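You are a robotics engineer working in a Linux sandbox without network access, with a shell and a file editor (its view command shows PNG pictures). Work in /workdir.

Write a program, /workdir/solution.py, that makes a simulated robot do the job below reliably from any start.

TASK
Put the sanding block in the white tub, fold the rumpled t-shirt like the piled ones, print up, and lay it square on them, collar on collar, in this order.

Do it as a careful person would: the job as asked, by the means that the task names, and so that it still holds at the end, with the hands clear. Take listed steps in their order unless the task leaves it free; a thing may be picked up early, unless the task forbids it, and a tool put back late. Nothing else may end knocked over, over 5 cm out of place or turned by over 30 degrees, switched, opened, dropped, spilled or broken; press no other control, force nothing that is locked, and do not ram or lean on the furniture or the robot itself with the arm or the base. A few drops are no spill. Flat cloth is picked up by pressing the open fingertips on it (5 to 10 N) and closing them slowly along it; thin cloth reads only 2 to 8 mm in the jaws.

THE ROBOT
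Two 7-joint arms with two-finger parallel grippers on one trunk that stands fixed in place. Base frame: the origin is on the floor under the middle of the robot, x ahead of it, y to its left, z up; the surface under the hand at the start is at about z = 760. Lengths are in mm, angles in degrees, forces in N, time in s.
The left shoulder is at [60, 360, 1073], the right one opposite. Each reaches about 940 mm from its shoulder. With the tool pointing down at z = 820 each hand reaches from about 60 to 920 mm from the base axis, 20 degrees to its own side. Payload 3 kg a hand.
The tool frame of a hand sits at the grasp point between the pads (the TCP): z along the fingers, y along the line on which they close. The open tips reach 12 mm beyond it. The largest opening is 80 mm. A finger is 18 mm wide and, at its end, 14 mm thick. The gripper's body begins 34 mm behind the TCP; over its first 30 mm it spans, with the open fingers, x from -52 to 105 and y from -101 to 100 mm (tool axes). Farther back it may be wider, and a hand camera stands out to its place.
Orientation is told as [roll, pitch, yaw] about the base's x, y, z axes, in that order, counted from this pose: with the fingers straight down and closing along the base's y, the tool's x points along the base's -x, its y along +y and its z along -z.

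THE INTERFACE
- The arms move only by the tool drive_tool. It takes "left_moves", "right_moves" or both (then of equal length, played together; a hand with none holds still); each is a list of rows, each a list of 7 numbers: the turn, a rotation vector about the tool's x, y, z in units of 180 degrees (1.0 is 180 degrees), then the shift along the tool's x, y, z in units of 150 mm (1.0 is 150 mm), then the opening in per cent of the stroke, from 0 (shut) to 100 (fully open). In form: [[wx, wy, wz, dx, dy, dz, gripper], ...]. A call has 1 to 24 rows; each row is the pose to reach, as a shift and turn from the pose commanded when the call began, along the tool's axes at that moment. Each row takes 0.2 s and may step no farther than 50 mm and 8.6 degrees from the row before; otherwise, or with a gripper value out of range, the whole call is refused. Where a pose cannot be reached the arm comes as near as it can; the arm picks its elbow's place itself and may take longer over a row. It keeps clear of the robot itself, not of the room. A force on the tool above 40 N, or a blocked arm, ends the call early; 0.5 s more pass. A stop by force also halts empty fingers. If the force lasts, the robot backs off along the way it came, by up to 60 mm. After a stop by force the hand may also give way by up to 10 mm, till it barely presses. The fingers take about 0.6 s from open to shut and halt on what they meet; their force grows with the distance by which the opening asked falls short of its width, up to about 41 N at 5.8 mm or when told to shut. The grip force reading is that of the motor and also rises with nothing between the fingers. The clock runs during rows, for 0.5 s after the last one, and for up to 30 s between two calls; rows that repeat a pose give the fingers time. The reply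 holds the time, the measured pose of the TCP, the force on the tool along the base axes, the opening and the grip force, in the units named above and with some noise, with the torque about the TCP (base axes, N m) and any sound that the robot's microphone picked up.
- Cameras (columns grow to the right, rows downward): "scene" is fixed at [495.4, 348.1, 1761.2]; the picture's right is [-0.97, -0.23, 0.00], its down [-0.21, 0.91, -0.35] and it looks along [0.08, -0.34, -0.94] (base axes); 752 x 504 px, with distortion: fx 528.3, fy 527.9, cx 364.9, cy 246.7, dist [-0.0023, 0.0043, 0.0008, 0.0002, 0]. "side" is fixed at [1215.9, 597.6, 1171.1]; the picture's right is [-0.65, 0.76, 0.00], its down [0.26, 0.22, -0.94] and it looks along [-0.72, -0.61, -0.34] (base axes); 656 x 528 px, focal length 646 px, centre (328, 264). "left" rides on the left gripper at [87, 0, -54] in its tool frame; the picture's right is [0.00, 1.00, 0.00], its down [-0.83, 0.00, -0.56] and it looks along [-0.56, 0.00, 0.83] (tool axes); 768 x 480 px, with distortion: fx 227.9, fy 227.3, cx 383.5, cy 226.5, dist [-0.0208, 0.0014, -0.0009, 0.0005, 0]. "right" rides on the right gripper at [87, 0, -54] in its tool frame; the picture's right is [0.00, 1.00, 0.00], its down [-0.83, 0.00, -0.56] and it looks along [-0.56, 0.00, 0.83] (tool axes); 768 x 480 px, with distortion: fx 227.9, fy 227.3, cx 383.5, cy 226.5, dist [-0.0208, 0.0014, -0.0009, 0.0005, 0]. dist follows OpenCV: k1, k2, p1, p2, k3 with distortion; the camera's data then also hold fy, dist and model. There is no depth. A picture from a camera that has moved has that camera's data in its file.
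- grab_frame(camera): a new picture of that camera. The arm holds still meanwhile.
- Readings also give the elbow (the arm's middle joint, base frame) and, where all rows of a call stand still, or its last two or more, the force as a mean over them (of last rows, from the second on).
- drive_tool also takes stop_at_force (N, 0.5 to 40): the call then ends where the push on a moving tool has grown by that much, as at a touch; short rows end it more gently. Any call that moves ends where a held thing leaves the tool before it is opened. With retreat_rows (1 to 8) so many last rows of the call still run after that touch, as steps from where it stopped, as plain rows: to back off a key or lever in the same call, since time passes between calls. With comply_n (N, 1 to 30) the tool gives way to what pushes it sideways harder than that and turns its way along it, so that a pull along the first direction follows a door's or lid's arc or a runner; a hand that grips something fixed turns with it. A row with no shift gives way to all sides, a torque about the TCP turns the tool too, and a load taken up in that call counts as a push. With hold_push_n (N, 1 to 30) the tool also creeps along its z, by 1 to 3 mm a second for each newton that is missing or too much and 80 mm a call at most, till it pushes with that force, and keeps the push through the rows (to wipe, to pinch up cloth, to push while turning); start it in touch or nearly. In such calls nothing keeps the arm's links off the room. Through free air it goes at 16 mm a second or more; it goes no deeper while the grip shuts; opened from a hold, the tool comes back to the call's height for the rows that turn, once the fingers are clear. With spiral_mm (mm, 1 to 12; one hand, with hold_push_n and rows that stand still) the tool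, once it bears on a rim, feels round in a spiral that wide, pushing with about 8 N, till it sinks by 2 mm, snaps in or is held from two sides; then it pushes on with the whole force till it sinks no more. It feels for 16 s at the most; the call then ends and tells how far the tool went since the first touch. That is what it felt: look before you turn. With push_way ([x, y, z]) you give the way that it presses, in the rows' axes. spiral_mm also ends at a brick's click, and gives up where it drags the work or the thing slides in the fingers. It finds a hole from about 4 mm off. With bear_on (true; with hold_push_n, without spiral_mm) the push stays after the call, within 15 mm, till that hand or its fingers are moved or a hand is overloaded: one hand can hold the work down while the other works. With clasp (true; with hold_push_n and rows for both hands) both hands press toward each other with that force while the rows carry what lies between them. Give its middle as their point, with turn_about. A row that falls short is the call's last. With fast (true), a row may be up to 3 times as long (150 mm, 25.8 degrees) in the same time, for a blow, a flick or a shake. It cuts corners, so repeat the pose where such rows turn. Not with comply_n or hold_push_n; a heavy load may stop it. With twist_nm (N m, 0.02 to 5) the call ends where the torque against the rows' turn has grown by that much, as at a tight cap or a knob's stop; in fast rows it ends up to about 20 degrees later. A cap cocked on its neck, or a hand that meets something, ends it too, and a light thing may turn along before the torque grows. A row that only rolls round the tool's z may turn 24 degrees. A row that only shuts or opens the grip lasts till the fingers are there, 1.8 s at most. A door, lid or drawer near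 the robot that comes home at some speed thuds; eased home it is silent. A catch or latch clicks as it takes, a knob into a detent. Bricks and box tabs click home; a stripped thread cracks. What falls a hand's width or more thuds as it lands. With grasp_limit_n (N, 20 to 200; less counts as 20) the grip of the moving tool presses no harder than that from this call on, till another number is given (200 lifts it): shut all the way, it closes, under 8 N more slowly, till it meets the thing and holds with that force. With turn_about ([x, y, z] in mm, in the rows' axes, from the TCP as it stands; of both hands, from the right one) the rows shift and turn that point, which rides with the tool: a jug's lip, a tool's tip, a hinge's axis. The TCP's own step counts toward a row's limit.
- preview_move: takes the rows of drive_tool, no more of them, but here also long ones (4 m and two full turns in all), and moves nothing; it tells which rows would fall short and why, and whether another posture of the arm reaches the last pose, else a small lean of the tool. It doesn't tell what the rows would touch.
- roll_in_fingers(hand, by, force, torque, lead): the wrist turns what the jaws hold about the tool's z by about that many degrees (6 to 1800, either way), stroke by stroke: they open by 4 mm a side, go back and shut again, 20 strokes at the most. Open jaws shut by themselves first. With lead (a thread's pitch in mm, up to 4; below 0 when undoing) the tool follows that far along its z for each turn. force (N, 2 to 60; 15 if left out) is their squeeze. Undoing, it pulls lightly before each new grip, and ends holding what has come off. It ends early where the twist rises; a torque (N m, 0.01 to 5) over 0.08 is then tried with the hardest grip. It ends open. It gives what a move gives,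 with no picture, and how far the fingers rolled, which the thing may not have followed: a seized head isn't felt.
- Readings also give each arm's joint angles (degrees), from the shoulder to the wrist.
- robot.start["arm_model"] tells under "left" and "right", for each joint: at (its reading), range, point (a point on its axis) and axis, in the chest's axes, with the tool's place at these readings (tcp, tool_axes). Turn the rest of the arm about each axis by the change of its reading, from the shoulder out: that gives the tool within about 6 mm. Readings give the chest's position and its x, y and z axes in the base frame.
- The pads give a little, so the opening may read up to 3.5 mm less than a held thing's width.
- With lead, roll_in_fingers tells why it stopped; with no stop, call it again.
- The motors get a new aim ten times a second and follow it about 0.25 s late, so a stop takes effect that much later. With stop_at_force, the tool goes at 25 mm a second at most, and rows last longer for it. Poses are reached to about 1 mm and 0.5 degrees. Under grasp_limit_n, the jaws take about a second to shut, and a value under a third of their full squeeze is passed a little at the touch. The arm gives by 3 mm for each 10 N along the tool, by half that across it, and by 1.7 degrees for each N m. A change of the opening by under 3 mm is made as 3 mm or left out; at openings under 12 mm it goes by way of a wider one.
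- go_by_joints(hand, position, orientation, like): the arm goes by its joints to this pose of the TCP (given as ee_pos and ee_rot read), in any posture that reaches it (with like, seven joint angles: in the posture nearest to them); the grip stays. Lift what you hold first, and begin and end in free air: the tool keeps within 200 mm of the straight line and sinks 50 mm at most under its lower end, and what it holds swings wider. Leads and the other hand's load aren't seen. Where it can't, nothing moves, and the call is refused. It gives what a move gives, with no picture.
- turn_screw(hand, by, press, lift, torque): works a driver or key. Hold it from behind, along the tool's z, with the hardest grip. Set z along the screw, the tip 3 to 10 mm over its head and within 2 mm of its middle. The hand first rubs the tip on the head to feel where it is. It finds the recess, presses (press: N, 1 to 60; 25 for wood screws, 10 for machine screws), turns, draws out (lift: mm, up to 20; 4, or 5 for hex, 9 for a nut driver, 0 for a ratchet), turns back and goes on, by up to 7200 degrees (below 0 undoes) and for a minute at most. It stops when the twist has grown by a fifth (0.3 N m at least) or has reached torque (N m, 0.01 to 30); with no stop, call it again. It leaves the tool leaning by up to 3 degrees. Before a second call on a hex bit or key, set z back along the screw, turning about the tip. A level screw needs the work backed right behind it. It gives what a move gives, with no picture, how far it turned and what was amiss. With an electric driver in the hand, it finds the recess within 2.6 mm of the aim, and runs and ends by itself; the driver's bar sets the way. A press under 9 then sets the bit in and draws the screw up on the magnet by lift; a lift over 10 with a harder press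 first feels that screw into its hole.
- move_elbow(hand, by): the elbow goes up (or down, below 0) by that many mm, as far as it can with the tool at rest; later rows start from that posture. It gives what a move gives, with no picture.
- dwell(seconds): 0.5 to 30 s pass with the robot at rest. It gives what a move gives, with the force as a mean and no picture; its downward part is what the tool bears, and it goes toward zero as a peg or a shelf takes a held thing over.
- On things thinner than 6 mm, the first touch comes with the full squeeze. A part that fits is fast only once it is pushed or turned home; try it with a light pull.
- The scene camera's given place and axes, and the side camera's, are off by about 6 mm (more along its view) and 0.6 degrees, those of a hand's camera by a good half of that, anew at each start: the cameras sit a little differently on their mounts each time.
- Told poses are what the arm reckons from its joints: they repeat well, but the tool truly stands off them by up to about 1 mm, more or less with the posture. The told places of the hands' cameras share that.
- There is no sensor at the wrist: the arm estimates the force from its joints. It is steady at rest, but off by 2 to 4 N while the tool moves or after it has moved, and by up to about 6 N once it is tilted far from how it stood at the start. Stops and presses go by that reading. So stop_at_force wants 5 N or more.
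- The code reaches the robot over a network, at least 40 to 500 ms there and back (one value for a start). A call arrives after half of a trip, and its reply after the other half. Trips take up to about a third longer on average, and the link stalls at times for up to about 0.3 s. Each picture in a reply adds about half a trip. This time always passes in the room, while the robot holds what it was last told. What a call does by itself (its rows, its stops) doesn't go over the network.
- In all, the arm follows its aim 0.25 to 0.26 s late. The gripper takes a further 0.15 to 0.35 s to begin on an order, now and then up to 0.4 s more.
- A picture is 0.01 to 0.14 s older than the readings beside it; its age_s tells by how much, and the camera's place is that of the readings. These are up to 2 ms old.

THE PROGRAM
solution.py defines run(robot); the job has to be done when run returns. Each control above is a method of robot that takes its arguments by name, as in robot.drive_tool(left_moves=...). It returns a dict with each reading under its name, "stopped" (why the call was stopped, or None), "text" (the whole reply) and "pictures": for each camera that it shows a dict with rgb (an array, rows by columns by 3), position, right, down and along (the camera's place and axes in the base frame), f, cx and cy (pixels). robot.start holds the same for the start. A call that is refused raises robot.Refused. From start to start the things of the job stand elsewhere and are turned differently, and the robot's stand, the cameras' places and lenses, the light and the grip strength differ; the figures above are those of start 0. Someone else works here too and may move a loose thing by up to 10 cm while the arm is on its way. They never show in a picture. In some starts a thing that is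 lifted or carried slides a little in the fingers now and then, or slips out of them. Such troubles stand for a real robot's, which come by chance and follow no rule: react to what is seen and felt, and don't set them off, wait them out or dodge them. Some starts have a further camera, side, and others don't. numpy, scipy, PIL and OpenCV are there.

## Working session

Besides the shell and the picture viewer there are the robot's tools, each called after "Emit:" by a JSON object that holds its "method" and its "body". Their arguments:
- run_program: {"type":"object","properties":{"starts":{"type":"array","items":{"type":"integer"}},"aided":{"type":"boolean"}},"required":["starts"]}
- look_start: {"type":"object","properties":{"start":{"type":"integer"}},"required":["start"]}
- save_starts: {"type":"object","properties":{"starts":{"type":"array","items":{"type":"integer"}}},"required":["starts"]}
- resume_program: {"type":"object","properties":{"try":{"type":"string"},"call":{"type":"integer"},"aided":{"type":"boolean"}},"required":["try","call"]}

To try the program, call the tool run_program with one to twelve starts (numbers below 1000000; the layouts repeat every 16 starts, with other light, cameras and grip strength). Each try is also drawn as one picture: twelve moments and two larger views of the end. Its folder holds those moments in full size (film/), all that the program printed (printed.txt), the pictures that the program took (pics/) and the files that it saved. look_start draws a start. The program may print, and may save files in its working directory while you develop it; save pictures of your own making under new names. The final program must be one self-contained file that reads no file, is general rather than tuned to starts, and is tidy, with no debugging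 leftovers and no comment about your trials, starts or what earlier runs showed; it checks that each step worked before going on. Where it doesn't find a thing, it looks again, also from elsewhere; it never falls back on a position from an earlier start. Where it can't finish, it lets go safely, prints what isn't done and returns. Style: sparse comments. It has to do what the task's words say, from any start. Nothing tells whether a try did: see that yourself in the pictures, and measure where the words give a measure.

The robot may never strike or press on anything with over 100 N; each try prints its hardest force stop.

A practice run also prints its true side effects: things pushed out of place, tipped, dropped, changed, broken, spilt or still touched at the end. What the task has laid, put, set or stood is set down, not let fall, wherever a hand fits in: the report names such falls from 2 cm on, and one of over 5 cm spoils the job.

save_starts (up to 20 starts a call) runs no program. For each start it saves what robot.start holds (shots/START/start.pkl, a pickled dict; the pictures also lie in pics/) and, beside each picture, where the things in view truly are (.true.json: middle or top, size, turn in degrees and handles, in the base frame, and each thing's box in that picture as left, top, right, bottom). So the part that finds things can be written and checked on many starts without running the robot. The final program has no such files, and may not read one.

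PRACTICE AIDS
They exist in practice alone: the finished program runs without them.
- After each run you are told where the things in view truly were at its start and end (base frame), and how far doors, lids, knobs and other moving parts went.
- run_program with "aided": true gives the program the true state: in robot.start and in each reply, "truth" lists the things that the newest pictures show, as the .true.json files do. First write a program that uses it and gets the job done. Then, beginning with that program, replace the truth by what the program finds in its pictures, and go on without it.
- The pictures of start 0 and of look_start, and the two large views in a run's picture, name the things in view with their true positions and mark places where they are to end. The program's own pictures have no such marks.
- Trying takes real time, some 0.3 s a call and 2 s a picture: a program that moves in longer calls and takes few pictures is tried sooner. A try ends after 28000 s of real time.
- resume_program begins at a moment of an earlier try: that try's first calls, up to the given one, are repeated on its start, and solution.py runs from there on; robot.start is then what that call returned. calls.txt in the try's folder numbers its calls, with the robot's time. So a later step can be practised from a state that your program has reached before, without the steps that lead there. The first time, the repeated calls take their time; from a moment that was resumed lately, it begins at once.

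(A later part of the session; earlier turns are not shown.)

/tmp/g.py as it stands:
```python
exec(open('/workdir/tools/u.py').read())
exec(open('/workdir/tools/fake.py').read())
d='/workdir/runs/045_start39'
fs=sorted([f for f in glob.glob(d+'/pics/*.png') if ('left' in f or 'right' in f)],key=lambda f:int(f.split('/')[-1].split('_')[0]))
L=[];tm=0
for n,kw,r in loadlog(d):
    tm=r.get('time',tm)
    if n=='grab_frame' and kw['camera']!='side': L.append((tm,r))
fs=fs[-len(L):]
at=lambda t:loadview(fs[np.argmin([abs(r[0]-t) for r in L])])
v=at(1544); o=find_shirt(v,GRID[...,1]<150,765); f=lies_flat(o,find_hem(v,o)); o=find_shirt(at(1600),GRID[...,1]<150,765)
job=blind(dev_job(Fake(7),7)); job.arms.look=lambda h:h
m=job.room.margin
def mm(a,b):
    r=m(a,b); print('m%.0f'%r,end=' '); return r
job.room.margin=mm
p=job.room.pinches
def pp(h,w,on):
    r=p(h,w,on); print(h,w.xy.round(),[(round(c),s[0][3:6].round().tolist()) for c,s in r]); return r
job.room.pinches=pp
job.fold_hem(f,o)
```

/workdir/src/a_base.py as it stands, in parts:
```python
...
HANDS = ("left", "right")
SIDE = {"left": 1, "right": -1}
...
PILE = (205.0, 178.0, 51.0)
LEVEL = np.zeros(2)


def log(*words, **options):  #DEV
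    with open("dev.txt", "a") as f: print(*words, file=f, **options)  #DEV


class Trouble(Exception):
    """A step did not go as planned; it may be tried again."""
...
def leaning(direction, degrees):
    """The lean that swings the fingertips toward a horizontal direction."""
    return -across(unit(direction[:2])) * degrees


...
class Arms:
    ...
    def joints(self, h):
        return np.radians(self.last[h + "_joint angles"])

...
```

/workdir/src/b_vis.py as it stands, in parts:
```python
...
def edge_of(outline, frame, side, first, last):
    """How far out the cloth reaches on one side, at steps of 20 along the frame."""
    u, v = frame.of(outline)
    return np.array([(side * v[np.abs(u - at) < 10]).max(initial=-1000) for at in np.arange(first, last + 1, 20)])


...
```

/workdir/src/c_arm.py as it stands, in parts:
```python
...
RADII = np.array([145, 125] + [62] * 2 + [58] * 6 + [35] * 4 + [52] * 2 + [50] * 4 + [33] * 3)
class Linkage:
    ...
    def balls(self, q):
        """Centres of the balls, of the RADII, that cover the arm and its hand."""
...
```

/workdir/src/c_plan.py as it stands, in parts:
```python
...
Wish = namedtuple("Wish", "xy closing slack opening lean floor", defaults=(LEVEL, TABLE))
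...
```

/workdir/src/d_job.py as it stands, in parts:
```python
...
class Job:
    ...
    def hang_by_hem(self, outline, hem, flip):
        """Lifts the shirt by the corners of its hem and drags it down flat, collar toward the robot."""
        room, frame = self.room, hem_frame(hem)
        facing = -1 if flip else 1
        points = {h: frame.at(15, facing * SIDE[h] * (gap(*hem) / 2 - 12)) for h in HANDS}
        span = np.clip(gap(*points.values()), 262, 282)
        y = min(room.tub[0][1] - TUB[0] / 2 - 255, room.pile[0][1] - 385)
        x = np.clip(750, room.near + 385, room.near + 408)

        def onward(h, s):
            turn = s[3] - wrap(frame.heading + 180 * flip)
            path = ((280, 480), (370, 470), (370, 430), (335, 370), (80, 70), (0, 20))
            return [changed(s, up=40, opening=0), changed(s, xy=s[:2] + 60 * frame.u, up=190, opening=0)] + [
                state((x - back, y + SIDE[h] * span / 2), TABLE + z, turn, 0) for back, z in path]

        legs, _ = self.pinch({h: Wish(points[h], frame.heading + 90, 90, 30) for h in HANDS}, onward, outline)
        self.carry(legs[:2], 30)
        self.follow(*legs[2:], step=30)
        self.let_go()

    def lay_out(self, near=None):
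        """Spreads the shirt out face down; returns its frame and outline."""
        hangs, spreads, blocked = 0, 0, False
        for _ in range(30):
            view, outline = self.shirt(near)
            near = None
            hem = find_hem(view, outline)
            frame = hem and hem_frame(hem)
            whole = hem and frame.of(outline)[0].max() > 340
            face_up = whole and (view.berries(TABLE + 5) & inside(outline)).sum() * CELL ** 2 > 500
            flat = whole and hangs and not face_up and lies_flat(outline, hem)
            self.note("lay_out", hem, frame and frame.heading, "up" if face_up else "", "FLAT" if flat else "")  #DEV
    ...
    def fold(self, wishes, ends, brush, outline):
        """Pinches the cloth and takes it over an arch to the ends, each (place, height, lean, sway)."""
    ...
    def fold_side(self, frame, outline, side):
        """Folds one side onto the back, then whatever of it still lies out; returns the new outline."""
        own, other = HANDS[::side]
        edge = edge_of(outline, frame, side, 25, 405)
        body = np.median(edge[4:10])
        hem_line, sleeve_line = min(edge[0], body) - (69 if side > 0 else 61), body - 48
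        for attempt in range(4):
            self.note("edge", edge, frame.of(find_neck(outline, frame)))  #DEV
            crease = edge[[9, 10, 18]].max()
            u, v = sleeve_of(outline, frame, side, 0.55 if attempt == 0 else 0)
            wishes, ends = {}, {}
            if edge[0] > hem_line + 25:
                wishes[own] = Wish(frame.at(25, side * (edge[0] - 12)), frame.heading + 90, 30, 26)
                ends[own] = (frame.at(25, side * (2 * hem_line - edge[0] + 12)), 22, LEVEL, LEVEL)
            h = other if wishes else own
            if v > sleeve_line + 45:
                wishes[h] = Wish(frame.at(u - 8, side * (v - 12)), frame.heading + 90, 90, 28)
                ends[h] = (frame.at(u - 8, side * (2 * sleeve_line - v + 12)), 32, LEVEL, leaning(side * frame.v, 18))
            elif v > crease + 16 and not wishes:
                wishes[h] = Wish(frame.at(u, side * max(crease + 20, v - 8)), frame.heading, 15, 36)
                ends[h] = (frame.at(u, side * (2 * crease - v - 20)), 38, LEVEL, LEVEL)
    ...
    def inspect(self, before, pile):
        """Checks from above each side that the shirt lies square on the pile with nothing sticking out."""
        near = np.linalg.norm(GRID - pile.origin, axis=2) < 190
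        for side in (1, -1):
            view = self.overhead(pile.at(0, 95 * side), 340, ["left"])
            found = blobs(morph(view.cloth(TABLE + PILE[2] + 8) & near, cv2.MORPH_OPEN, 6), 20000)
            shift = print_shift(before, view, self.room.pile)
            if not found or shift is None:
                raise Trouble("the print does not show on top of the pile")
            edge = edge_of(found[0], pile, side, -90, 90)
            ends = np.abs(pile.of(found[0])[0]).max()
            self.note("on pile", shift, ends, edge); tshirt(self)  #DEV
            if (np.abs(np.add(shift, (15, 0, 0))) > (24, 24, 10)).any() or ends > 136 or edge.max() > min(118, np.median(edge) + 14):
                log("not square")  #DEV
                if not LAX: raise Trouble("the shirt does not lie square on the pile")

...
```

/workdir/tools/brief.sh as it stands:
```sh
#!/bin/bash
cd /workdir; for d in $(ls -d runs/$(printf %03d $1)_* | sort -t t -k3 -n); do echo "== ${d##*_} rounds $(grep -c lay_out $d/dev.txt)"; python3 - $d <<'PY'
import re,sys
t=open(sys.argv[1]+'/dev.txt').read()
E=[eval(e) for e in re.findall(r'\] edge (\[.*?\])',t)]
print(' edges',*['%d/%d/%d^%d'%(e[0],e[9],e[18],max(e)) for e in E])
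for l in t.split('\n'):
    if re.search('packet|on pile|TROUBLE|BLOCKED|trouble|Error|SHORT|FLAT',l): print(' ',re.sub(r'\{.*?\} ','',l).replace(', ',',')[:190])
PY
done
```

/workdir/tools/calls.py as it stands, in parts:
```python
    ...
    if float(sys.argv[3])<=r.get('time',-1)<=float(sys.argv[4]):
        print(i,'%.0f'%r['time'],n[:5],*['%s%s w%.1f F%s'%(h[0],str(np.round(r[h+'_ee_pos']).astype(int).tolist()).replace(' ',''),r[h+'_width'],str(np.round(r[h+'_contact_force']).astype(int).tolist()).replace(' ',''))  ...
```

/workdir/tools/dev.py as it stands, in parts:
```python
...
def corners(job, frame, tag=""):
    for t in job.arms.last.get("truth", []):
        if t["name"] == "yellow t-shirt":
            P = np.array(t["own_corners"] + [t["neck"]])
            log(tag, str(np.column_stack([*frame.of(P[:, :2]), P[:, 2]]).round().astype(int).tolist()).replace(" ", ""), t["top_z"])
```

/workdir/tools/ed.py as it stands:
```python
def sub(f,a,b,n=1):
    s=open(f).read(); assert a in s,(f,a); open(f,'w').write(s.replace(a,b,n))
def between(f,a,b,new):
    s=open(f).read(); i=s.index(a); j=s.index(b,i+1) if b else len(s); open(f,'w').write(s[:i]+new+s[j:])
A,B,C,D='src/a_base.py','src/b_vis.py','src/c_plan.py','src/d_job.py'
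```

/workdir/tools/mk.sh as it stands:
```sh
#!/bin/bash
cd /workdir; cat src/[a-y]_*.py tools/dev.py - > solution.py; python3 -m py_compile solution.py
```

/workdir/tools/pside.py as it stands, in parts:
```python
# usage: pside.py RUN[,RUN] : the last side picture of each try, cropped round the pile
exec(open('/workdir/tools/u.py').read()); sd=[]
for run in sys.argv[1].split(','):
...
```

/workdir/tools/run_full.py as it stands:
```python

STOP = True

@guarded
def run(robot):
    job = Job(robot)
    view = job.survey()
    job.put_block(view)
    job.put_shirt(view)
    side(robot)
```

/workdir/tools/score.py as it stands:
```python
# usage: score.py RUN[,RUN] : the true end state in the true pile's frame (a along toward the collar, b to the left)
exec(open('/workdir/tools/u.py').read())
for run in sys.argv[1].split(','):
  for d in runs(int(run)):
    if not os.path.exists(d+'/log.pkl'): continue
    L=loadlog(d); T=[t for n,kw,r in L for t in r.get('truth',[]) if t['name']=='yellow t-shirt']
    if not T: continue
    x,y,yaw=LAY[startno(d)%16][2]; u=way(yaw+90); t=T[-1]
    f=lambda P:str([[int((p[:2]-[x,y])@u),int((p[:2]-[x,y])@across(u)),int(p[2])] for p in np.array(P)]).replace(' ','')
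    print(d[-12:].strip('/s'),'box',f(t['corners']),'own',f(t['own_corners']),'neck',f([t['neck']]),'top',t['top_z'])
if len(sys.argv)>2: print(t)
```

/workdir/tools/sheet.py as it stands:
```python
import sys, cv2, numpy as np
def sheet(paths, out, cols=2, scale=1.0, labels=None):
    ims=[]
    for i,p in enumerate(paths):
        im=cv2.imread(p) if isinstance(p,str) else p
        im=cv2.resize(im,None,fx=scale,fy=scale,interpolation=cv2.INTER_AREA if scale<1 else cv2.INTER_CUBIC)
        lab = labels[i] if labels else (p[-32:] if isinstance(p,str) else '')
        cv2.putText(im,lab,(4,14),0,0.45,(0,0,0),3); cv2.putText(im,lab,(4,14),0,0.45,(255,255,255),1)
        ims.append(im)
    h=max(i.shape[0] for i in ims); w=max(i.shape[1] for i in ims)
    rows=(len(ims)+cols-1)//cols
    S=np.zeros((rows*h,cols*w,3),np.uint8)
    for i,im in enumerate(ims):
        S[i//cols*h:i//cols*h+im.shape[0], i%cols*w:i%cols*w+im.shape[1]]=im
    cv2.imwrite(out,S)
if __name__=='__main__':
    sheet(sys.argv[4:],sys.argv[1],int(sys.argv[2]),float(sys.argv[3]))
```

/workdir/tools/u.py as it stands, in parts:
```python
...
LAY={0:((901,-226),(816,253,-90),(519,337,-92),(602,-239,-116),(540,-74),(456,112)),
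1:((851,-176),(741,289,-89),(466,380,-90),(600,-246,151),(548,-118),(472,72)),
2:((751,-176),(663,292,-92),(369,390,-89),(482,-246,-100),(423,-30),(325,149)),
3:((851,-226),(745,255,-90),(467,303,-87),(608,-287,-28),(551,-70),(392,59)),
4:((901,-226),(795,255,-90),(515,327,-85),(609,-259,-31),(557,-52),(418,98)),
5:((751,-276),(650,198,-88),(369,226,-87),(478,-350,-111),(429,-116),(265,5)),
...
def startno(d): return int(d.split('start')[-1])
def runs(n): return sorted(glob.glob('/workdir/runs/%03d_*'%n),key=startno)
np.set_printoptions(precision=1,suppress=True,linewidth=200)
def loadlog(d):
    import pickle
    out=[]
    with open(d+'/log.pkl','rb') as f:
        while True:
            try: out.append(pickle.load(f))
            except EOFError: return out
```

```bash
cd /workdir; cat > /tmp/e.py <<'EOF'
exec(open('tools/ed.py').read())
sub(D,"min(edge[0], body) - (69 if side > 0 else 61), body - 48","max(75, min(edge[0], body) - (66 if side > 0 else 56)), body - 42")
sub(D,"np.clip(750, room.near","np.clip(705, room.near")
sub(D,"np.median(edge) + 14","np.percentile(edge, 25) + 14")
between(D,'''        wishes, ends = {}, {}
        for h in HANDS:
            out = SIDE''','''    def pat''','''        corners = {h: edge_of(outline, frame, SIDE[h], 20, 20)[0] for h in HANDS}
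        inset = min(18, (sum(corners.values()) - 132) / 2)
        for depth in (12, 24, 36):
            wishes, ends = {}, {}
            for h in HANDS:
                out = SIDE[h] * (corners[h] - inset)
                edge = u[np.abs(v - out) < 8].min()
                wishes[h] = Wish(frame.at(edge + depth, out), frame.heading, 45, 36, leaning(frame.u, 4))
                ends[h] = (frame.at(u.max() - 80 - edge - depth, out), 50, leaning(-frame.v, 15 * (h == "left")), LEVEL)
            with suppress(Blocked):
                return self.fold(wishes, ends, 8 * frame.u, outline)
        raise Trouble("the hem is out of reach")

''')
EOF
python3 /tmp/e.py; tools/mk.sh < tools/run_full.py; python3 /tmp/g.py 2>&1 | cut -c1-400 | tail -4
```

```text
m-57 m-34 m-32 m-32 m-57 m-57 m-19 m-28 m-28 m-57 m-57 m-39 m-57 m-39 m-28 m-57 m-39 m-57 m-39 m-9 left [714. -35.] [(44, [-91.0, 0.0, 4.0]), (48, [-91.0, 6.0, 4.0]), (77, [-76.0, 0.0, 4.0]), (79, [-106.0, 0.0, 4.0]), (91, [-76.0, 4.0, 5.0]), (53, [-91.0, -12.0, 4.0]), (67, [59.0, 0.0, 4.0]), (70, [-61.0, 0.0, 4.0]), (69, [-121.0, 0.0, 4.0]), (98, [-61.0, 4.0, 6.0]), (46, [-76.0, -12.0, 1.0]), (43
right [ 720. -167.] [(80, [89.0, 0.0, 4.0]), (87, [89.0, 12.0, 4.0]), (89, [89.0, -12.0, 4.0]), (87, [-91.0, 12.0, 4.0]), (105, [-61.0, 0.0, 4.0]), (81, [-76.0, -12.0, 1.0]), (82, [104.0, -12.0, 1.0]), (116, [44.0, 0.0, 4.0]), (55, [-46.0, 0.0, 4.0]), (52, [-61.0, -10.0, -2.0]), (110, [134.0, 0.0, 4.0]), (97, [119.0, -10.0, -2.0])]
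m-56 m-36 m-20 m-47 m-9 m-51 m-6 m-22 m-25 m-1 m-39 m-39 m-34 m-48 m-45 m16 m-59 m-28 m-39 m-59 m-39 m24 m24 m35 [6] 0.6s l[714,-35,772,-76,-12,1] w3.0 r[720,-167,772,89,0,4] w3.0
[12] folded l[416,-31,810,-76,-15,0] w3.0 r[406,-163,810,89,0,0] w3.0
```

```bash
cd /workdir; python3 - <<'EOF'
exec(open('tools/ed.py').read())
sub(D,"for _ in range(30):","for _ in range(ROUNDS):")
sub(A,"LEVEL = np.zeros(2)","LEVEL = np.zeros(2)\nROUNDS = 24  # moves allowed for spreading the shirt out")
sub('tools/run_full.py',"STOP = True","STOP = True; ROUNDS = 9")
EOF
tools/mk.sh < tools/run_full.py
```

```text
(no output)
```

Emit:
{"method": "run_program", "body": {"starts": [42,43,46,51,53,56], "aided": true}}

```text
start 42: the program ran to its end; ended at 289 s after 144 calls; force stops 0; side effects: none; picture: runs/046_start42/film.png
truly, at the start (base frame, mm): sanding block middle [478.0, -173.0, 774.0], turned -7.0 degrees; shirt tub top [647.0, 288.0, 764.0], turned -90.0 degrees; yellow t-shirt middle [367.0, -4.0, 792.0], its own corners (two of the hem, then the upper outer ends) [[290.0, 17.0, 761.0], [362.0, 2.0, 761.0], [382.0, -114.0, 761.0], [340.0, 86.0, 761.0]], the middle of its top edge [439.0, -52.0, 765.0], 21% lying open; drying box door middle [751.0, -176.0, 887.0], turned to 0.0 degrees (shut 0.0, open 110.0); white tub middle [647.0, 288.0, 800.0], turned -90.0 degrees; drying box knob middle [744.0, -354.0, 840.0], turned to -35.0 degrees (shut -35.0, open 35.0); folded yellow t-shirt middle [373.0, 357.0, 800.0], turned -90.0 degrees; folded yellow t-shirt middle [372.0, 348.0, 779.0], turned -92.0 degrees; drying box plug middle [670.0, -548.0, 920.0], turned 180.0 degrees; shirt pile board middle [372.0, 352.0, 764.0], turned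 -91.0 degrees; paint cup middle [670.0, 500.0, 790.0], turned -90.0 degrees; bead jar lid middle [820.0, 510.0, 847.0], turned -90.0 degrees; drying box cord middle [721.0, -490.0, 791.0]; press screw middle [970.0, 219.0, 963.0], turned to 0.0 degrees (shut 0.0, open 1620.0)
truly, at the end (base frame, mm): sanding block middle [671.0, 292.0, 778.0], turned 2.0 degrees; shirt tub top [647.0, 288.0, 764.0], turned -90.0 degrees; yellow t-shirt middle [354.0, 356.0, 822.0], its own corners (two of the hem, then the upper outer ends) [[429.0, 413.0, 815.0], [428.0, 307.0, 820.0], [375.0, 325.0, 825.0], [398.0, 449.0, 823.0]], the middle of its top edge [487.0, 355.0, 812.0], 31% lying open; folded yellow t-shirt middle [373.0, 357.0, 800.0], turned -90.0 degrees; folded yellow t-shirt middle [372.0, 348.0, 779.0], turned -92.0 degrees; shirt pile board middle [372.0, 352.0, 764.0], turned -91.0 degrees; drying box plug middle [670.0, -548.0, 920.0], turned 180.0 degrees; white tub middle [647.0, 288.0, 800.0], turned -90.0 degrees
truly, parts that move: drying box door turns from 0 (shut) to 110 (open) degrees: 0 at the start, 0 to 0 on the way, 0 at the end; drying box knob turns from -35 (shut) to 35 (open) degrees: -35 at the start, -35 to -35 on the way, -35 at the end; press screw turns from 0 (shut) to 1620 (open) degrees: 0 at the start, 0 to 0 on the way, 0 at the end; kitchen scale tare button slides from 0 (shut) to 2 (open) mm: -0 at the start, -0 to -0 on the way, -0 at the end; press plate slides from 0 (shut) to 14 (open) mm: -0 at the start, -0 to -0 on the way, -0 at the end

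start 43: the program ran to its end; ended at 291 s after 152 calls; force stops 0; side effects: none; picture: runs/046_start43/film.png
truly, at the start (base frame, mm): sanding block middle [571.0, -339.0, 774.0], turned -101.0 degrees; shirt tub top [745.0, 205.0, 764.0], turned -90.0 degrees; yellow t-shirt middle [420.0, -117.0, 792.0], its own corners (two of the hem, then the upper outer ends) [[340.0, -117.0, 761.0], [413.0, -113.0, 761.0], [463.0, -218.0, 761.0], [369.0, -37.0, 761.0]], the middle of its top edge [502.0, -144.0, 765.0], 20% lying open; folded yellow t-shirt middle [464.0, 281.0, 800.0], turned -91.0 degrees; white tub middle [745.0, 205.0, 800.0], turned -90.0 degrees; folded yellow t-shirt middle [463.0, 271.0, 779.0], turned -93.0 degrees; shirt pile board middle [462.0, 276.0, 764.0], turned -92.0 degrees; paint cup middle [770.0, 400.0, 790.0], turned -90.0 degrees; drying box door middle [851.0, -276.0, 887.0], turned to 0.0 degrees (shut 0.0, open 110.0)
truly, at the end (base frame, mm): sanding block middle [769.0, 206.0, 778.0], turned -2.0 degrees; shirt tub top [745.0, 205.0, 764.0], turned -90.0 degrees; yellow t-shirt middle [457.0, 290.0, 822.0], its own corners (two of the hem, then the upper outer ends) [[541.0, 323.0, 817.0], [534.0, 213.0, 821.0], [480.0, 247.0, 819.0], [464.0, 310.0, 824.0]], the middle of its top edge [583.0, 283.0, 810.0], 30% lying open; folded yellow t-shirt middle [464.0, 281.0, 800.0], turned -91.0 degrees; folded yellow t-shirt middle [463.0, 271.0, 779.0], turned -93.0 degrees; shirt pile board middle [462.0, 276.0, 764.0], turned -92.0 degrees; white tub middle [745.0, 205.0, 800.0], turned -90.0 degrees
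truly, parts that move: drying box door turns from 0 (shut) to 110 (open) degrees: 0 at the start, 0 to 0 on the way, 0 at the end; drying box knob turns from -35 (shut) to 35 (open) degrees: -35 at the start, -35 to -35 on the way, -35 at the end; press screw turns from 0 (shut) to 1620 (open) degrees: 0 at the start, 0 to 0 on the way, 0 at the end; press ram slides from 0 (shut) to 36 (open) mm: 0 at the start, 0 to 0 on the way, 0 at the end; press plate slides from 0 (shut) to 14 (open) mm: -0 at the start, -0 to -0 on the way, -0 at the end; drying box fan turns from 0 (shut) to 360 (open) degrees: 0 at the start, 0 to 0 on the way, 0 at the end

start 46: the program ran to its end; ended at 339 s after 179 calls; force stops 1, the hardest at 40 N; side effects: none; picture: runs/046_start46/film.png
truly, at the start (base frame, mm): sanding block middle [706.0, -256.0, 774.0], turned 170.0 degrees; shirt tub top [845.0, 298.0, 764.0], turned -88.0 degrees; yellow t-shirt middle [565.0, -24.0, 792.0], its own corners (two of the hem, then the upper outer ends) [[491.0, -54.0, 761.0], [557.0, -23.0, 761.0], [643.0, -102.0, 761.0], [489.0, 31.0, 761.0]], the middle of its top edge [651.0, -19.0, 765.0], 21% lying open; folded yellow t-shirt middle [568.0, 312.0, 800.0], turned -90.0 degrees; folded yellow t-shirt middle [567.0, 303.0, 779.0], turned -92.0 degrees; shirt pile board middle [566.0, 307.0, 764.0], turned -91.0 degrees; white tub middle [845.0, 298.0, 800.0], turned -88.0 degrees
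truly, at the end (base frame, mm): sanding block middle [875.0, 310.0, 778.0], turned -178.0 degrees; shirt tub top [846.0, 300.0, 764.0], turned -88.0 degrees; yellow t-shirt middle [555.0, 317.0, 822.0], its own corners (two of the hem, then the upper outer ends) [[622.0, 364.0, 815.0], [608.0, 267.0, 814.0], [605.0, 247.0, 816.0], [584.0, 361.0, 825.0]], the middle of its top edge [689.0, 325.0, 802.0], 31% lying open; folded yellow t-shirt middle [568.0, 312.0, 800.0], turned -90.0 degrees; folded yellow t-shirt middle [567.0, 303.0, 779.0], turned -92.0 degrees; shirt pile board middle [566.0, 307.0, 764.0], turned -91.0 degrees; white tub middle [846.0, 300.0, 800.0], turned -88.0 degrees
truly, parts that move: drying box door turns from 0 (shut) to 110 (open) degrees: 0 at the start, 0 to 0 on the way, 0 at the end; drying box knob turns from -35 (shut) to 35 (open) degrees: -35 at the start, -35 to -35 on the way, -35 at the end; drying box fan turns from 0 (shut) to 360 (open) degrees: 0 at the start, 0 to 0 on the way, 0 at the end; press screw turns from 0 (shut) to 1620 (open) degrees: 0 at the start, 0 to 0 on the way, 0 at the end; press plate slides from 0 (shut) to 14 (open) mm: -0 at the start, -0 to -0 on the way, -0 at the end
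block: the fingers did not close on the block
spreading: a move was stopped: stopped in row 19 (left hand): the force on the tool passed its limit at 40 N (the readings are from after the stop); the commanded pose is now the measured one

start 51: the program ran to its end; ended at 318 s after 155 calls; force stops 0; side effects: none; picture: runs/046_start51/film.png
truly, at the start (base frame, mm): sanding block middle [608.0, -287.0, 774.0], turned -28.0 degrees; shirt tub top [745.0, 255.0, 764.0], turned -90.0 degrees; yellow t-shirt middle [471.0, 6.0, 792.0], its own corners (two of the hem, then the upper outer ends) [[398.0, -26.0, 761.0], [463.0, 7.0, 761.0], [551.0, -70.0, 761.0], [392.0, 59.0, 761.0]], the middle of its top edge [557.0, 14.0, 765.0], 20% lying open; folded yellow t-shirt middle [467.0, 303.0, 800.0], turned -87.0 degrees; folded yellow t-shirt middle [467.0, 296.0, 779.0], turned -90.0 degrees; shirt pile board middle [466.0, 298.0, 764.0], turned -88.0 degrees; white tub middle [745.0, 255.0, 800.0], turned -90.0 degrees; drying box door middle [851.0, -226.0, 887.0], turned to 0.0 degrees (shut 0.0, open 110.0)
truly, at the end (base frame, mm): sanding block middle [772.0, 250.0, 778.0], turned 2.0 degrees; shirt tub top [745.0, 255.0, 764.0], turned -90.0 degrees; yellow t-shirt middle [457.0, 298.0, 822.0], its own corners (two of the hem, then the upper outer ends) [[545.0, 374.0, 815.0], [521.0, 245.0, 816.0], [512.0, 211.0, 816.0], [471.0, 301.0, 824.0]], the middle of its top edge [581.0, 313.0, 812.0], 31% lying open; folded yellow t-shirt middle [467.0, 303.0, 800.0], turned -87.0 degrees; folded yellow t-shirt middle [467.0, 296.0, 779.0], turned -90.0 degrees; shirt pile board middle [466.0, 298.0, 764.0], turned -88.0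 degrees; paint cup middle [770.0, 450.0, 790.0], turned -90.0 degrees; white tub middle [745.0, 255.0, 800.0], turned -90.0 degrees
truly, parts that move: drying box door turns from 0 (shut) to 110 (open) degrees: 0 at the start, 0 to 0 on the way, 0 at the end; drying box knob turns from -35 (shut) to 35 (open) degrees: -35 at the start, -35 to -35 on the way, -35 at the end; press screw turns from 0 (shut) to 1620 (open) degrees: 0 at the start, 0 to 0 on the way, 0 at the end; press plate slides from 0 (shut) to 14 (open) mm: -0 at the start, -0 to -0 on the way, -0 at the end; drying box fan turns from 0 (shut) to 360 (open) degrees: 0 at the start, 0 to 0 on the way, 0 at the end
block: a move was stopped: stopped in row 5 (right hand): the held thing left the tool; the commanded pose is now the measured one
shirt: the shirt does not lie square on the pile
FAILED Trouble('the shirt does not lie square on the pile')

start 53: the program ran to its end; ended at 164 s after 75 calls; force stops 0; side effects: none; picture: runs/046_start53/film.png
truly, at the start (base frame, mm): sanding block middle [478.0, -350.0, 774.0], turned -111.0 degrees; shirt tub top [650.0, 198.0, 764.0], turned -88.0 degrees; yellow t-shirt middle [345.0, -44.0, 792.0], its own corners (two of the hem, then the upper outer ends) [[274.0, -79.0, 761.0], [337.0, -43.0, 761.0], [429.0, -116.0, 761.0], [265.0, 5.0, 761.0]], the middle of its top edge [431.0, -32.0, 765.0], 20% lying open; folded yellow t-shirt middle [369.0, 226.0, 800.0], turned -87.0 degrees; drying box door middle [751.0, -276.0, 887.0], turned to 0.0 degrees (shut 0.0, open 110.0); folded yellow t-shirt middle [370.0, 219.0, 779.0], turned -90.0 degrees; shirt pile board middle [368.0, 221.0, 764.0], turned -88.0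 degrees; white tub middle [650.0, 198.0, 800.0], turned -88.0 degrees; drying box knob middle [744.0, -454.0, 840.0], turned to -35.0 degrees (shut -35.0, open 35.0); drying box plug middle [670.0, -648.0, 920.0], turned -180.0 degrees; drying box cord middle [722.0, -590.0, 791.0]
truly, at the end (base frame, mm): sanding block middle [678.0, 202.0, 778.0], turned 180.0 degrees; shirt tub top [650.0, 198.0, 764.0], turned -88.0 degrees; yellow t-shirt middle [402.0, -213.0, 765.0], its own corners (two of the hem, then the upper outer ends) [[621.0, -46.0, 769.0], [622.0, -357.0, 762.0], [300.0, -365.0, 761.0], [310.0, -34.0, 761.0]], the middle of its top edge [212.0, -227.0, 762.0], 89% lying open; drying box door middle [751.0, -276.0, 887.0], turned to 0.0 degrees (shut 0.0, open 110.0); drying box knob middle [744.0, -454.0, 840.0], turned to -35.0 degrees (shut -35.0, open 35.0); drying box plug middle [670.0, -648.0, 920.0], turned -180.0 degrees; drying box cord middle [722.0, -590.0, 791.0]; drying box fan middle [1011.0, -265.0, 895.0], turned to 0.0 degrees (shut 0.0, open 360.0)
truly, parts that move: drying box door turns from 0 (shut) to 110 (open) degrees: 0 at the start, 0 to 0 on the way, 0 at the end; drying box knob turns from -35 (shut) to 35 (open) degrees: -35 at the start, -35 to -35 on the way, -35 at the end; press screw turns from 0 (shut) to 1620 (open) degrees: 0 at the start, 0 to 0 on the way, 0 at the end; press ram slides from 0 (shut) to 36 (open) mm: 0 at the start, 0 to 0 on the way, 0 at the end; press plate slides from 0 (shut) to 14 (open) mm: -0 at the start, -0 to -0 on the way, -0 at the end; drying box fan turns from 0 (shut) to 360 (open) degrees: 0 at the start, 0 to 0 on the way, 0 at the end
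FAILED Refused('row 1 steps farther than a row can; nothing moved')

start 56: the program ran to its end; ended at 279 s after 139 calls; force stops 0; side effects: none; picture: runs/046_start56/film.png
truly, at the start (base frame, mm): sanding block middle [476.0, -308.0, 774.0], turned -125.0 degrees; shirt tub top [654.0, 300.0, 764.0], turned -90.0 degrees; yellow t-shirt middle [415.0, 12.0, 792.0], its own corners (two of the hem, then the upper outer ends) [[345.0, -25.0, 761.0], [407.0, 12.0, 761.0], [501.0, -58.0, 761.0], [333.0, 59.0, 761.0]], the middle of its top edge [500.0, 26.0, 765.0], 20% lying open; drying box door middle [751.0, -176.0, 887.0], turned to 0.0 degrees (shut 0.0, open 110.0); drying box knob middle [744.0, -354.0, 840.0], turned to -35.0 degrees (shut -35.0, open 35.0); white tub middle [654.0, 300.0, 800.0], turned -90.0 degrees; drying box plug middle [670.0, -548.0, 920.0], turned -180.0 degrees; press screw middle [970.0, 220.0, 963.0], turned to 0.0 degrees (shut 0.0, open 1620.0); paint cup middle [670.0, 500.0, 790.0], turned -90.0 degrees; folded yellow t-shirt middle [361.0, 336.0, 800.0], turned -89.0 degrees; bead jar lid middle [820.0, 510.0, 847.0], turned -90.0 degrees; drying box cord middle [722.0, -490.0, 791.0]; folded yellow t-shirt middle [360.0, 328.0, 779.0], turned -92.0 degrees; press ram middle [970.0, 200.0, 861.0], slid to 0.0 (shut 0.0, open 36.0); shirt pile board middle [360.0, 332.0, 764.0], turned -90.0 degrees; bead jar middle [820.0, 510.0, 805.0], turned -90.0 degrees
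truly, at the end (base frame, mm): sanding block middle [683.0, 303.0, 778.0], turned 1.0 degrees; shirt tub top [654.0, 300.0, 764.0], turned -90.0 degrees; yellow t-shirt middle [351.0, 343.0, 822.0], its own corners (two of the hem, then the upper outer ends) [[439.0, 384.0, 816.0], [429.0, 270.0, 818.0], [385.0, 288.0, 832.0], [371.0, 393.0, 825.0]], the middle of its top edge [474.0, 357.0, 812.0], 31% lying open; folded yellow t-shirt middle [361.0, 336.0, 800.0], turned -89.0 degrees; folded yellow t-shirt middle [360.0, 328.0, 779.0], turned -92.0 degrees; shirt pile board middle [360.0, 331.0, 764.0], turned -90.0 degrees; drying box plug middle [670.0, -548.0, 920.0], turned -180.0 degrees; white tub middle [654.0, 300.0, 800.0], turned -90.0 degrees
truly, parts that move: drying box door turns from 0 (shut) to 110 (open) degrees: 0 at the start, 0 to 0 on the way, 0 at the end; drying box knob turns from -35 (shut) to 35 (open) degrees: -35 at the start, -35 to -35 on the way, -35 at the end; press screw turns from 0 (shut) to 1620 (open) degrees: 0 at the start, 0 to 0 on the way, 0 at the end; press ram slides from 0 (shut) to 36 (open) mm: 0 at the start, 0 to 0 on the way, 0 at the end; kitchen scale tare button slides from 0 (shut) to 2 (open) mm: -0 at the start, -0 to -0 on the way, -0 at the end; press plate slides from 0 (shut) to 14 (open) mm: -0 at the start, -0 to -0 on the way, -0 at the end; drying box fan turns from 0 (shut) to 360 (open) degrees: 0 at the start, 0 to 0 on the way, 0 at the end
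```

```bash
cd /workdir; tools/brief.sh 46 | grep -v FLAT | cut -c1-170; python3 tools/score.py 46; tail -22 runs/046_start53/dev.txt | cut -c1-200; grep -B6 -A3 "^trouble" runs/046_start46/dev.txt | cut -c1-200; python3 tools/fin.py 46
```

```text
== start42 rounds 3
 edges 151/151/153^206 83/91/91^92 148/157/135^198 80/93/99^105
  [221] packet 194 223 [[95,94,94,96,98,102,99,99,97],[87,86,86,86,86,86,86,87,85]]
  match 0.97 [285] on pile [-14,-4,3] 130 [90,94,96,98,99,95,91,88,90,88]
  match 0.99 [288] on pile [-12,-4,0] 130 [94,94,98,98,97,95,93,92,92,91]
== start43 rounds 3
 edges 157/155/159^219 91/89/83^93 151/161/145^215 75/91/95^95
  [230] packet 196 222 [[95,93,91,93,93,93,95,95,97],[89,91,91,91,91,91,89,89,89]]
  match 0.99 [285] on pile [-22,18,-3] 127 [102,106,105,106,107,107,108,108,109,106]
  match 0.97 [291] on pile [-22,20,0] 125 [86,95,95,94,93,91,88,87,88,86]
== start46 rounds 4
 edges 147/154/163^181 91/96/95^97 149/159/167^208 69/91/102^102
  trouble: a move was stopped: stopped in row 19 (left hand): the force on the tool passed its limit at 40 N (the readings are from after the stop); the commanded pose is
  [278] packet 192 229 [[93,91,90,90,91,92,94,97,97],[94,95,93,92,92,89,88,90,89]]
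  match 0.99 [336] on pile [-32,12,3] 123 [115,115,115,113,113,109,107,105,105,99]
  match 0.98 [338] on pile [-32,6,3] 123 [77,89,89,89,87,85,83,81,81,81]
== start51 rounds 3
 edges 154/157/158^190 96/105/100^111 149/156/140^217 87/92/98^98
  [252] packet 187 222 [[92,90,90,91,92,93,94,95,96],[101,98,97,98,100,106,97,94,93]]
  match 0.99 [318] on pile [-24,6,3] 126 [105,107,108,106,102,98,94,93,93,89]
  TROUBLE the shirt does not lie square on the pile
== start53 rounds 3
 edges 155/159/162^185
  SHORT [[280.0,-394.0,910.0,-176.0,0.0,0.0,28.0],[605.0,-349.0,990.0,4.0,0.0,0.0,26.0]] ['left hand out of reach,approached as far as the arm can: row 4 (row 4: the arm 
  BLOCKED a move was stopped: a hand fell short of its goal
== start56 rounds 3
 edges 156/158/173^192 100/100/97^100 148/161/153^212 71/89/100^100
  [214] packet 197 219 [[91,92,91,92,93,94,95,96,97],[98,99,100,99,98,95,90,92,95]]
  match 0.99 [276] on pile [-20,18,6] 119 [107,109,109,109,106,104,104,101,99,97]
  match 0.98 [278] on pile [-20,16,6] 119 [83,93,93,96,96,92,91,89,89,88]
046_start42 box [[102,-89,821],[97,82,822],[-123,78,826],[-116,-93,820]] own [[56,56,815],[55,-50,820],[2,-32,825],[25,92,823]] neck [[114,-2,812]] top 843.0
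046_start43 box [[106,90,803],[-102,99,817],[-110,-70,827],[109,-68,824]] own [[76,43,817],[71,-66,821],[16,-33,819],[0,28,824]] neck [[118,4,810]] top 839.0
046_start46 box [[118,-75,814],[103,107,796],[-101,91,835],[-107,-91,820]] own [[54,52,815],[40,-45,814],[37,-65,816],[16,49,825]] neck [[121,13,802]] top 848.0
046_start51 box [[109,-88,818],[96,100,812],[-107,89,831],[-102,-96,829]] own [[81,66,815],[50,-60,816],[40,-94,816],[3,-2,824]] neck [[114,4,812]] top 842.0
046_start53 box [[225,-595,773],[237,-284,769],[-115,-246,768],[-127,-620,767]] own [[237,-284,769],[222,-595,762],[-99,-586,761],[-72,-256,761]] neck [[-180,-444,762]] top 795.0
046_start56 box [[112,-64,822],[91,105,806],[-103,96,828],[-103,-88,819]] own [[78,46,816],[66,-67,818],[23,-48,832],[10,56,825]] neck [[113,19,812]] top 842.0
  File "solution.py", line 903, in approach
    self.travel({h: changed(s, up=up) for h, s in legs[0].items()}, legs, least)
    ~~~~~~~~~~~^^^^^^^^^^^^^^^^^^^^^^^^^^^^^^^^^^^^^^^^^^^^^^^^^^^^^^^^^^^^^^^^^
  File "solution.py", line 890, in travel
    self.follow(*middle)
    ~~~~~~~~~~~^^^^^^^^^
  File "solution.py", line 855, in follow
    self.arms.move(*rows)
    ~~~~~~~~~~~~~~^^^^^^^
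  File "solution.py", line 192, in move
    stopped = self.go(*legs, **options)
  File "solution.py", line 181, in go
    reply = self.robot.drive_tool(**moves, **options)
  File "solution.py", line 1406, in call
    reply = getattr(self._r, name)(**kw)
           ~~~~~~~~~~~~^^
Refused: row 1 steps farther than a row can; nothing moved

[85] shift [0, 0] [0, 0]
[89] pinched l[475,30,777,20,0,0] w3.0 r[641,-101,776,208,1,0] w2.4
[103] taut 508  the force on the tool changed l[594,143,1202,0,0,0] w2.7 r[594,-365,1200,0,0,0] w2.4
hemcost -0.5 [117] lay_out [[769, -297], [761, 15]] 1  
w0.04 w0.03 [122] shift [4, 4] [3, 1]
[127] pinched l[751,5,774,1,0,0] w3.6 r[756,-284,775,2,0,0] w2.1
trouble: a move was stopped: stopped in row 19 (left hand): the force on the tool passed its limit at 40 N (the readings are from after the stop); the commanded pose is now the measured one
hemcost 1.3 [153] lay_out [[773, -285], [772, 6]] 0  
w0.06 w0.03 [158] shift [4, 5] [1, 1]
[166] pinched l[761,-2,774,0,0,0] w3.9 r[760,-270,774,0,0,0] w3.9
```

View /workdir/view/a.png

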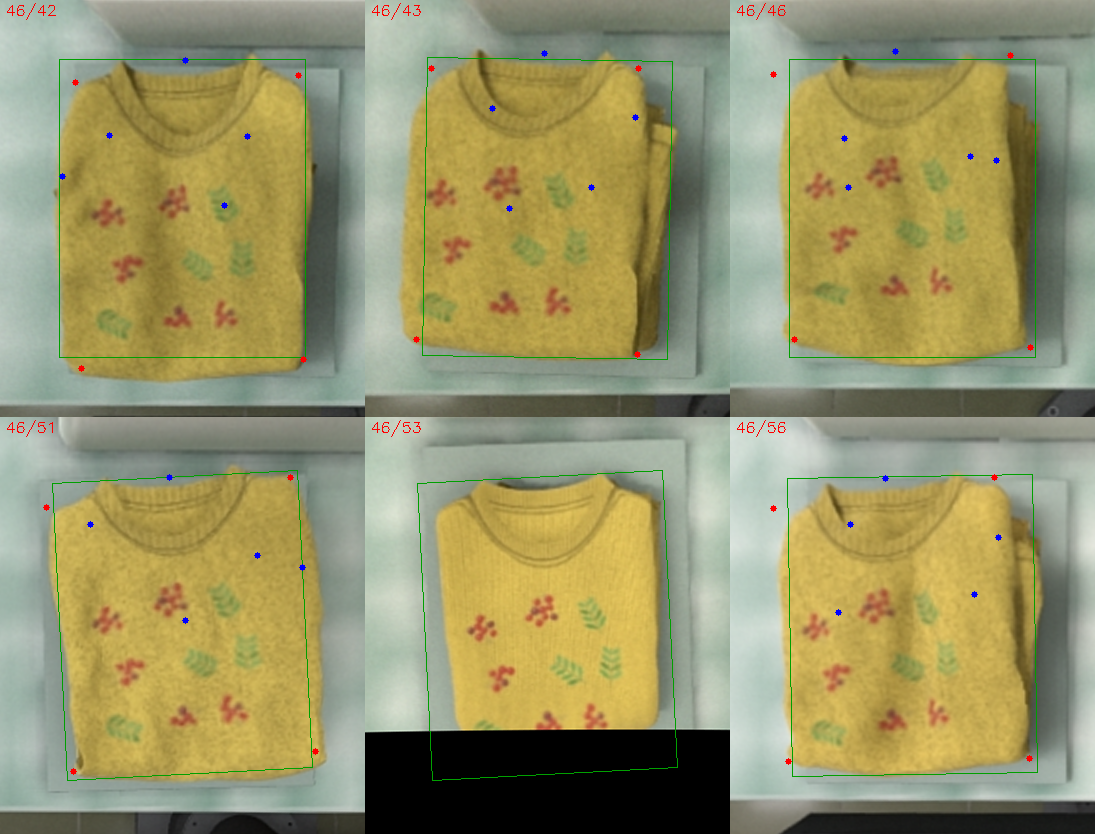

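```bash
cd /workdir; cat > /tmp/h.py <<'EOF'
exec(open('/workdir/tools/u.py').read())
import sys
L=loadlog('/workdir/runs/'+sys.argv[1]); a,b=float(sys.argv[2]),float(sys.argv[3])
R=lambda v:str(np.round(v).astype(int).tolist()).replace(' ','')
for i,(n,kw,r) in enumerate(L):
    if 'time' in r and a<=r['time']<=b:
        print(i,n,round(r['time']),{k:len(v) for k,v in kw.items() if 'moves' in k},*[h[0]+R(r[h+'_ee_pos'])+R(r[h+'_ee_rot'])+' q'+R(r[h+'_joint angles'])+' e'+R(r[h+'_elbow'])+' F'+R(r[h+'_contact_force']) for h in ('left','right')])
        for l in r['text'].split('\n'):
            if 'reach' in l or 'stopped' in l: print('    ',l[:420])
EOF
python3 /tmp/h.py 046_start46 126 146; python3 /tmp/h.py 046_start53 148 170; tail -32 runs/046_start53/dev.txt | head -8 | cut -c1-200
```

```text
72 drive_tool 127 {'left_moves': 4, 'right_moves': 4} l[751,5,774][0,0,2] q[19,67,15,57,-16,57,35] e[359,237,1121] F[-1,0,7] r[756,-284,775][0,0,2] q[-1,50,8,88,-10,42,10] e[356,-352,1212] F[-2,0,7]
73 drive_tool 130 {'left_moves': 8, 'right_moves': 8} l[686,2,957][0,0,2] q[17,39,18,81,-13,63,38] e[301,262,1270] F[-1,-2,-1] r[693,-288,960][0,0,2] q[-4,22,11,106,-5,52,8] e[255,-357,1335] F[1,2,-1]
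74 drive_tool 134 {'left_moves': 20, 'right_moves': 20} l[432,44,1151][0,0,0] q[15,-14,23,121,6,72,35] e[49,330,1398] F[-2,0,0] r[432,-238,1150][0,0,0] q[0,-31,15,137,8,74,11] e[-36,-338,1384] F[-1,0,0]
75 drive_tool 139 {'left_moves': 19, 'right_moves': 19} l[750,46,798][0,0,0] q[15,60,14,67,-15,55,32] e[357,258,1163] F[0,0,1] r[750,-237,798][0,0,0] q[1,48,10,89,-11,45,16] e[349,-338,1225] F[1,1,-2]
     stopped in row 19 (left hand): the force on the tool passed its limit at 40 N (the readings are from after the stop); the commanded pose is now the measured one
76 dwell 140 {} l[749,46,798][0,1,0] q[15,60,14,67,-15,56,31] e[357,258,1162] F[0,0,0] r[749,-238,798][0,0,0] q[1,48,10,89,-11,45,16] e[349,-339,1224] F[1,2,-1]
77 drive_tool 142 {'left_moves': 4, 'right_moves': 4} l[750,7,813][0,0,2] q[19,62,14,60,-14,59,34] e[354,239,1148] F[0,0,0] r[755,-285,812][0,0,1] q[-2,46,10,90,-11,44,11] e[344,-358,1233] F[0,1,-1]
78 drive_tool 143 {'left_moves': 1, 'right_moves': 1} l[750,7,793][0,0,2] q[19,65,14,59,-14,58,34] e[356,237,1136] F[0,-1,1] r[756,-284,794][0,0,2] q[-2,48,10,89,-11,44,11] e[350,-357,1222] F[-1,0,1]
79 drive_tool 145 {'left_moves': 1, 'right_moves': 1} l[750,7,793][0,0,2] q[19,64,13,59,-14,58,35] e[355,236,1137] F[1,-1,0] r[756,-285,794][0,0,2] q[-2,48,10,89,-11,44,11] e[351,-357,1222] F[-1,0,1]
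68 drive_tool 149 {'left_moves': 12, 'right_moves': 12} l[381,361,1129][0,0,0] q[16,-45,-13,149,-9,75,9] e[-97,426,1352] F[-1,0,0] r[456,-200,1120][0,20,0] q[-20,-14,36,121,13,90,12] e[66,-311,1396] F[0,0,-3]
69 drive_tool 151 {'left_moves': 1, 'right_moves': 1} l[380,360,1130][0,0,0] q[16,-45,-13,149,-10,76,10] e[-96,424,1353] F[0,0,1] r[456,-200,1121][0,20,0] q[-20,-14,36,121,12,90,11] e[68,-312,1396] F[0,1,-1]
71 drive_tool 157 {'left_moves': 20, 'right_moves': 20} l[295,-268,948][0,0,-147] q[62,29,8,97,-5,55,-75] e[154,156,1310] F[0,0,0] r[579,-324,1011][0,4,3] q[-25,1,29,126,0,57,1] e[149,-357,1387] F[-1,1,-1]
72 drive_tool 160 {'left_moves': 4, 'right_moves': 4} l[285,-362,920][0,0,-169] q[34,79,82,66,-77,87,-70] e[274,118,1124] F[0,0,0] r[606,-348,990][0,0,4] q[-26,6,28,125,-4,50,0] e[171,-372,1380] F[-1,1,-2]
     left hand out of reach, approached as far as the arm can: row 4 (row 4: the arm would meet the other arm; short by 33.0 mm and 7.0 degrees)
73 drive_tool 164 {'left_moves': 20, 'right_moves': 20} l[283,-375,916][-1,0,-105] q[37,86,91,60,-86,93,-8] e[261,104,1097] F[0,1,0] r[606,-348,990][0,0,4] q[-26,6,28,125,-4,50,0] e[171,-372,1380] F[-1,1,-2]
     left hand out of reach, approached as far as the arm can: row 9 (row 9: the arm would meet the other arm; short by 1.0 mm and 4.0 degrees)
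    outline = self.fold_side(frame, outline, side)
  File "solution.py", line 1248, in fold_side
    self.fold(wishes, ends, -20 * side * frame.v, outline)
    ~~~~~~~~~^^^^^^^^^^^^^^^^^^^^^^^^^^^^^^^^^^^^^^^^^^^^^
  File "solution.py", line 1219, in fold
    legs, shifts = self.pinch(wishes, onward, outline)
                   ~~~~~~~~~~^^^^^^^^^^^^^^^^^^^^^^^^^
  File "solution.py", line 1096, in pinch
```

```bash
cd /workdir; cat > /tmp/k.py <<'EOF'
exec(open('/workdir/tools/u.py').read())
import re
names=['sh','base','up1','up2','el-','el','el+','f320','f260','f210','g200','g150','g100','g50','wr','wr75','t130','t180','t230','t260','b+','b-','cam']
rows=[]
for d in sorted(glob.glob('runs/0[34]*')):
    if not os.path.exists(d+'/log.pkl'): continue
    L=loadlog(d)
    if 'arm_model' not in L[0][2]: continue
    K={h:Linkage(L[0][2],h) for h in HANDS}
    for i,(n,kw,r) in enumerate(L):
        if 'left_joint angles' not in r: continue
        B={h:K[h].balls(np.radians(r[h+'_joint angles'])) for h in HANDS}
        D=np.linalg.norm(B['left'][:,None]-B['right'],axis=2)-RADII-RADII[:,None]
        a,b=np.unravel_index(D.argmin(),D.shape)
        m=re.findall(r'row (\d+): the arm would meet the other arm',r.get('text',''))
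        last=bool(m) and int(m[-1])==len(kw.get('left_moves',kw.get('right_moves',[])))
        rows.append((D.min(),names[a],names[b],bool(m),last,d[5:],i))
print('MEET'); [print('%.0f'%r[0],*r[1:]) for r in rows if r[3]]
print('FREE'); seen={}
for r in sorted(r for r in rows if not r[3]):
    if r[0]<25 and r[1:3] not in seen: seen[r[1:3]]=1; print('%.0f'%r[0],*r[1:3],*r[5:],end=' | ')
print()
T=[]
for d in sorted(glob.glob('runs/0[34]*/dev.txt')):
    t=open(d).read(); s=startno(d[:-8]); m=re.findall(r'tub close \[\[(\d+), (\d+)\]',t); v=re.findall(r'survey \[.*?\] \[\[(\d+), (\d+)\]',t)
    x,y,_=LAY[s%16][1]
    if m and v: T.append((s%16,int(v[-1][0])-x,int(v[-1][1])-y,int(m[-1][0])-x,int(m[-1][1])-y))
print(sorted(T))
EOF
sed -i '1a exec(open("/workdir/tools/kin.py").read())' /tmp/k.py; python3 /tmp/k.py; head -12 runs/046_start46/dev.txt | cut -c1-200
```

```text
MEET
65 b- wr75 True True 033_start13 70
-76 sh t260 True False 033_start15 90
-67 sh wr75 True False 033_start2 100
2 t260 b+ True False 037_start6 98
-10 cam sh True False 040_start37 73
-18 cam sh True False 043_start37 74
-20 cam sh True False 043_start37 75
-19 cam sh True False 043_start37 76
-20 cam sh True False 043_start37 77
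-19 cam base True False 043_start37 82
4 t260 b+ True False 043_start37 116
3 t260 b+ True False 043_start37 117
3 t260 b+ True False 043_start37 118
3 t260 b+ True False 043_start37 119
3 t260 b+ True False 043_start37 120
3 t260 b+ True False 043_start37 121
3 t260 b+ True False 043_start37 122
3 t260 b+ True False 043_start37 123
3 t260 b+ True False 043_start37 124
3 t260 b+ True False 043_start37 125
3 t260 b+ True False 043_start37 126
3 t260 b+ True False 043_start37 127
4 t180 wr75 True True 046_start43 127
31 t130 sh True True 046_start53 72
-3 b- sh True False 046_start53 73
FREE
-21 sh wr75 037_start2 122 | -20 cam base 043_start37 81 | -14 t260 g200 035_start13 66 | -9 t260 f210 035_start13 59 | -1 t230 wr75 033_start2 85 | -0 base b+ 035_start15 156 | 0 cam sh 035_start5 70 | 2 sh b+ 035_start2 124 | 4 t260 g150 042_start39 27 | 11 f210 t260 037_start12 71 | 13 wr75 wr75 033_start15 52 | 13 b- b+ 042_start39 116 | 22 t260 t260 045_start39 837 | 23 t180 wr75 046_start43 107 | 24 t130 t130 045_start39 841 | 
[(0, -1, 2, -3, 0), (0, 1, 0, -3, 0), (0, 1, 1, -3, -1), (2, -4, 3, 1, 4), (2, -3, 3, -1, 2), (3, 1, -4, -1, -5), (3, 3, -1, 3, 1), (3, 3, 1, 2, 0), (4, -5, -1, -3, 1), (4, -5, -1, -3, 1), (5, -16, 4, -12, 2), (5, -10, 1, -5, 4), (5, -10, 1, -5, 4), (5, -7, -1, -3, 4), (6, -5, 3, -6, 2), (7, -10, 4, -7, 3), (8, -4, 4, -1, 5), (8, 1, 5, -2, 2), (8, 2, 6, 0, 3), (9, -8, 4, -5, 5), (9, -8, 4, -1, 6), (10, -10, 4, -8, 3), (11, 0, 6, -3, 3), (12, -6, 1, -2, 2), (13, -1, 10, -8, 6), (13, 1, 9, -8, 4), (14, -13, 6, -2, 10), (15, -11, 4, -7, 2)]
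tubfit 0.94 [2] survey [394, -520, 944] [[832, 304], 92] [[552, 308], 0]
[7] block [[696, -259], 351] close [[699, -257], 172]
[11] block gripped r[699,-257,777,-8,0,0] w0.0
[22] block [[789, -219], 166] close [[789, -212], 166]
[26] block gripped r[789,-212,778,-14,0,0] w52.5
[34] block down stopped in row 1 (right hand): r[494,-180,778,-51,0,0] w52.5
{r -2>10} {wall} {r -10>0} [48] block [[496, -180], 129] close [[497, -176], 129]
[53] block gripped l[497,-176,778,-51,-5,-4] w52.5
tubfit 0.91 [58] tub close [[843, 308], 92]
[64] block down stopped in row 1 (left hand):  l[867,308,781,2,0,-6] w52.5
hemcost 5.8 [75] lay_out None None  
[85] shift [0, 0] [0, 0]
```

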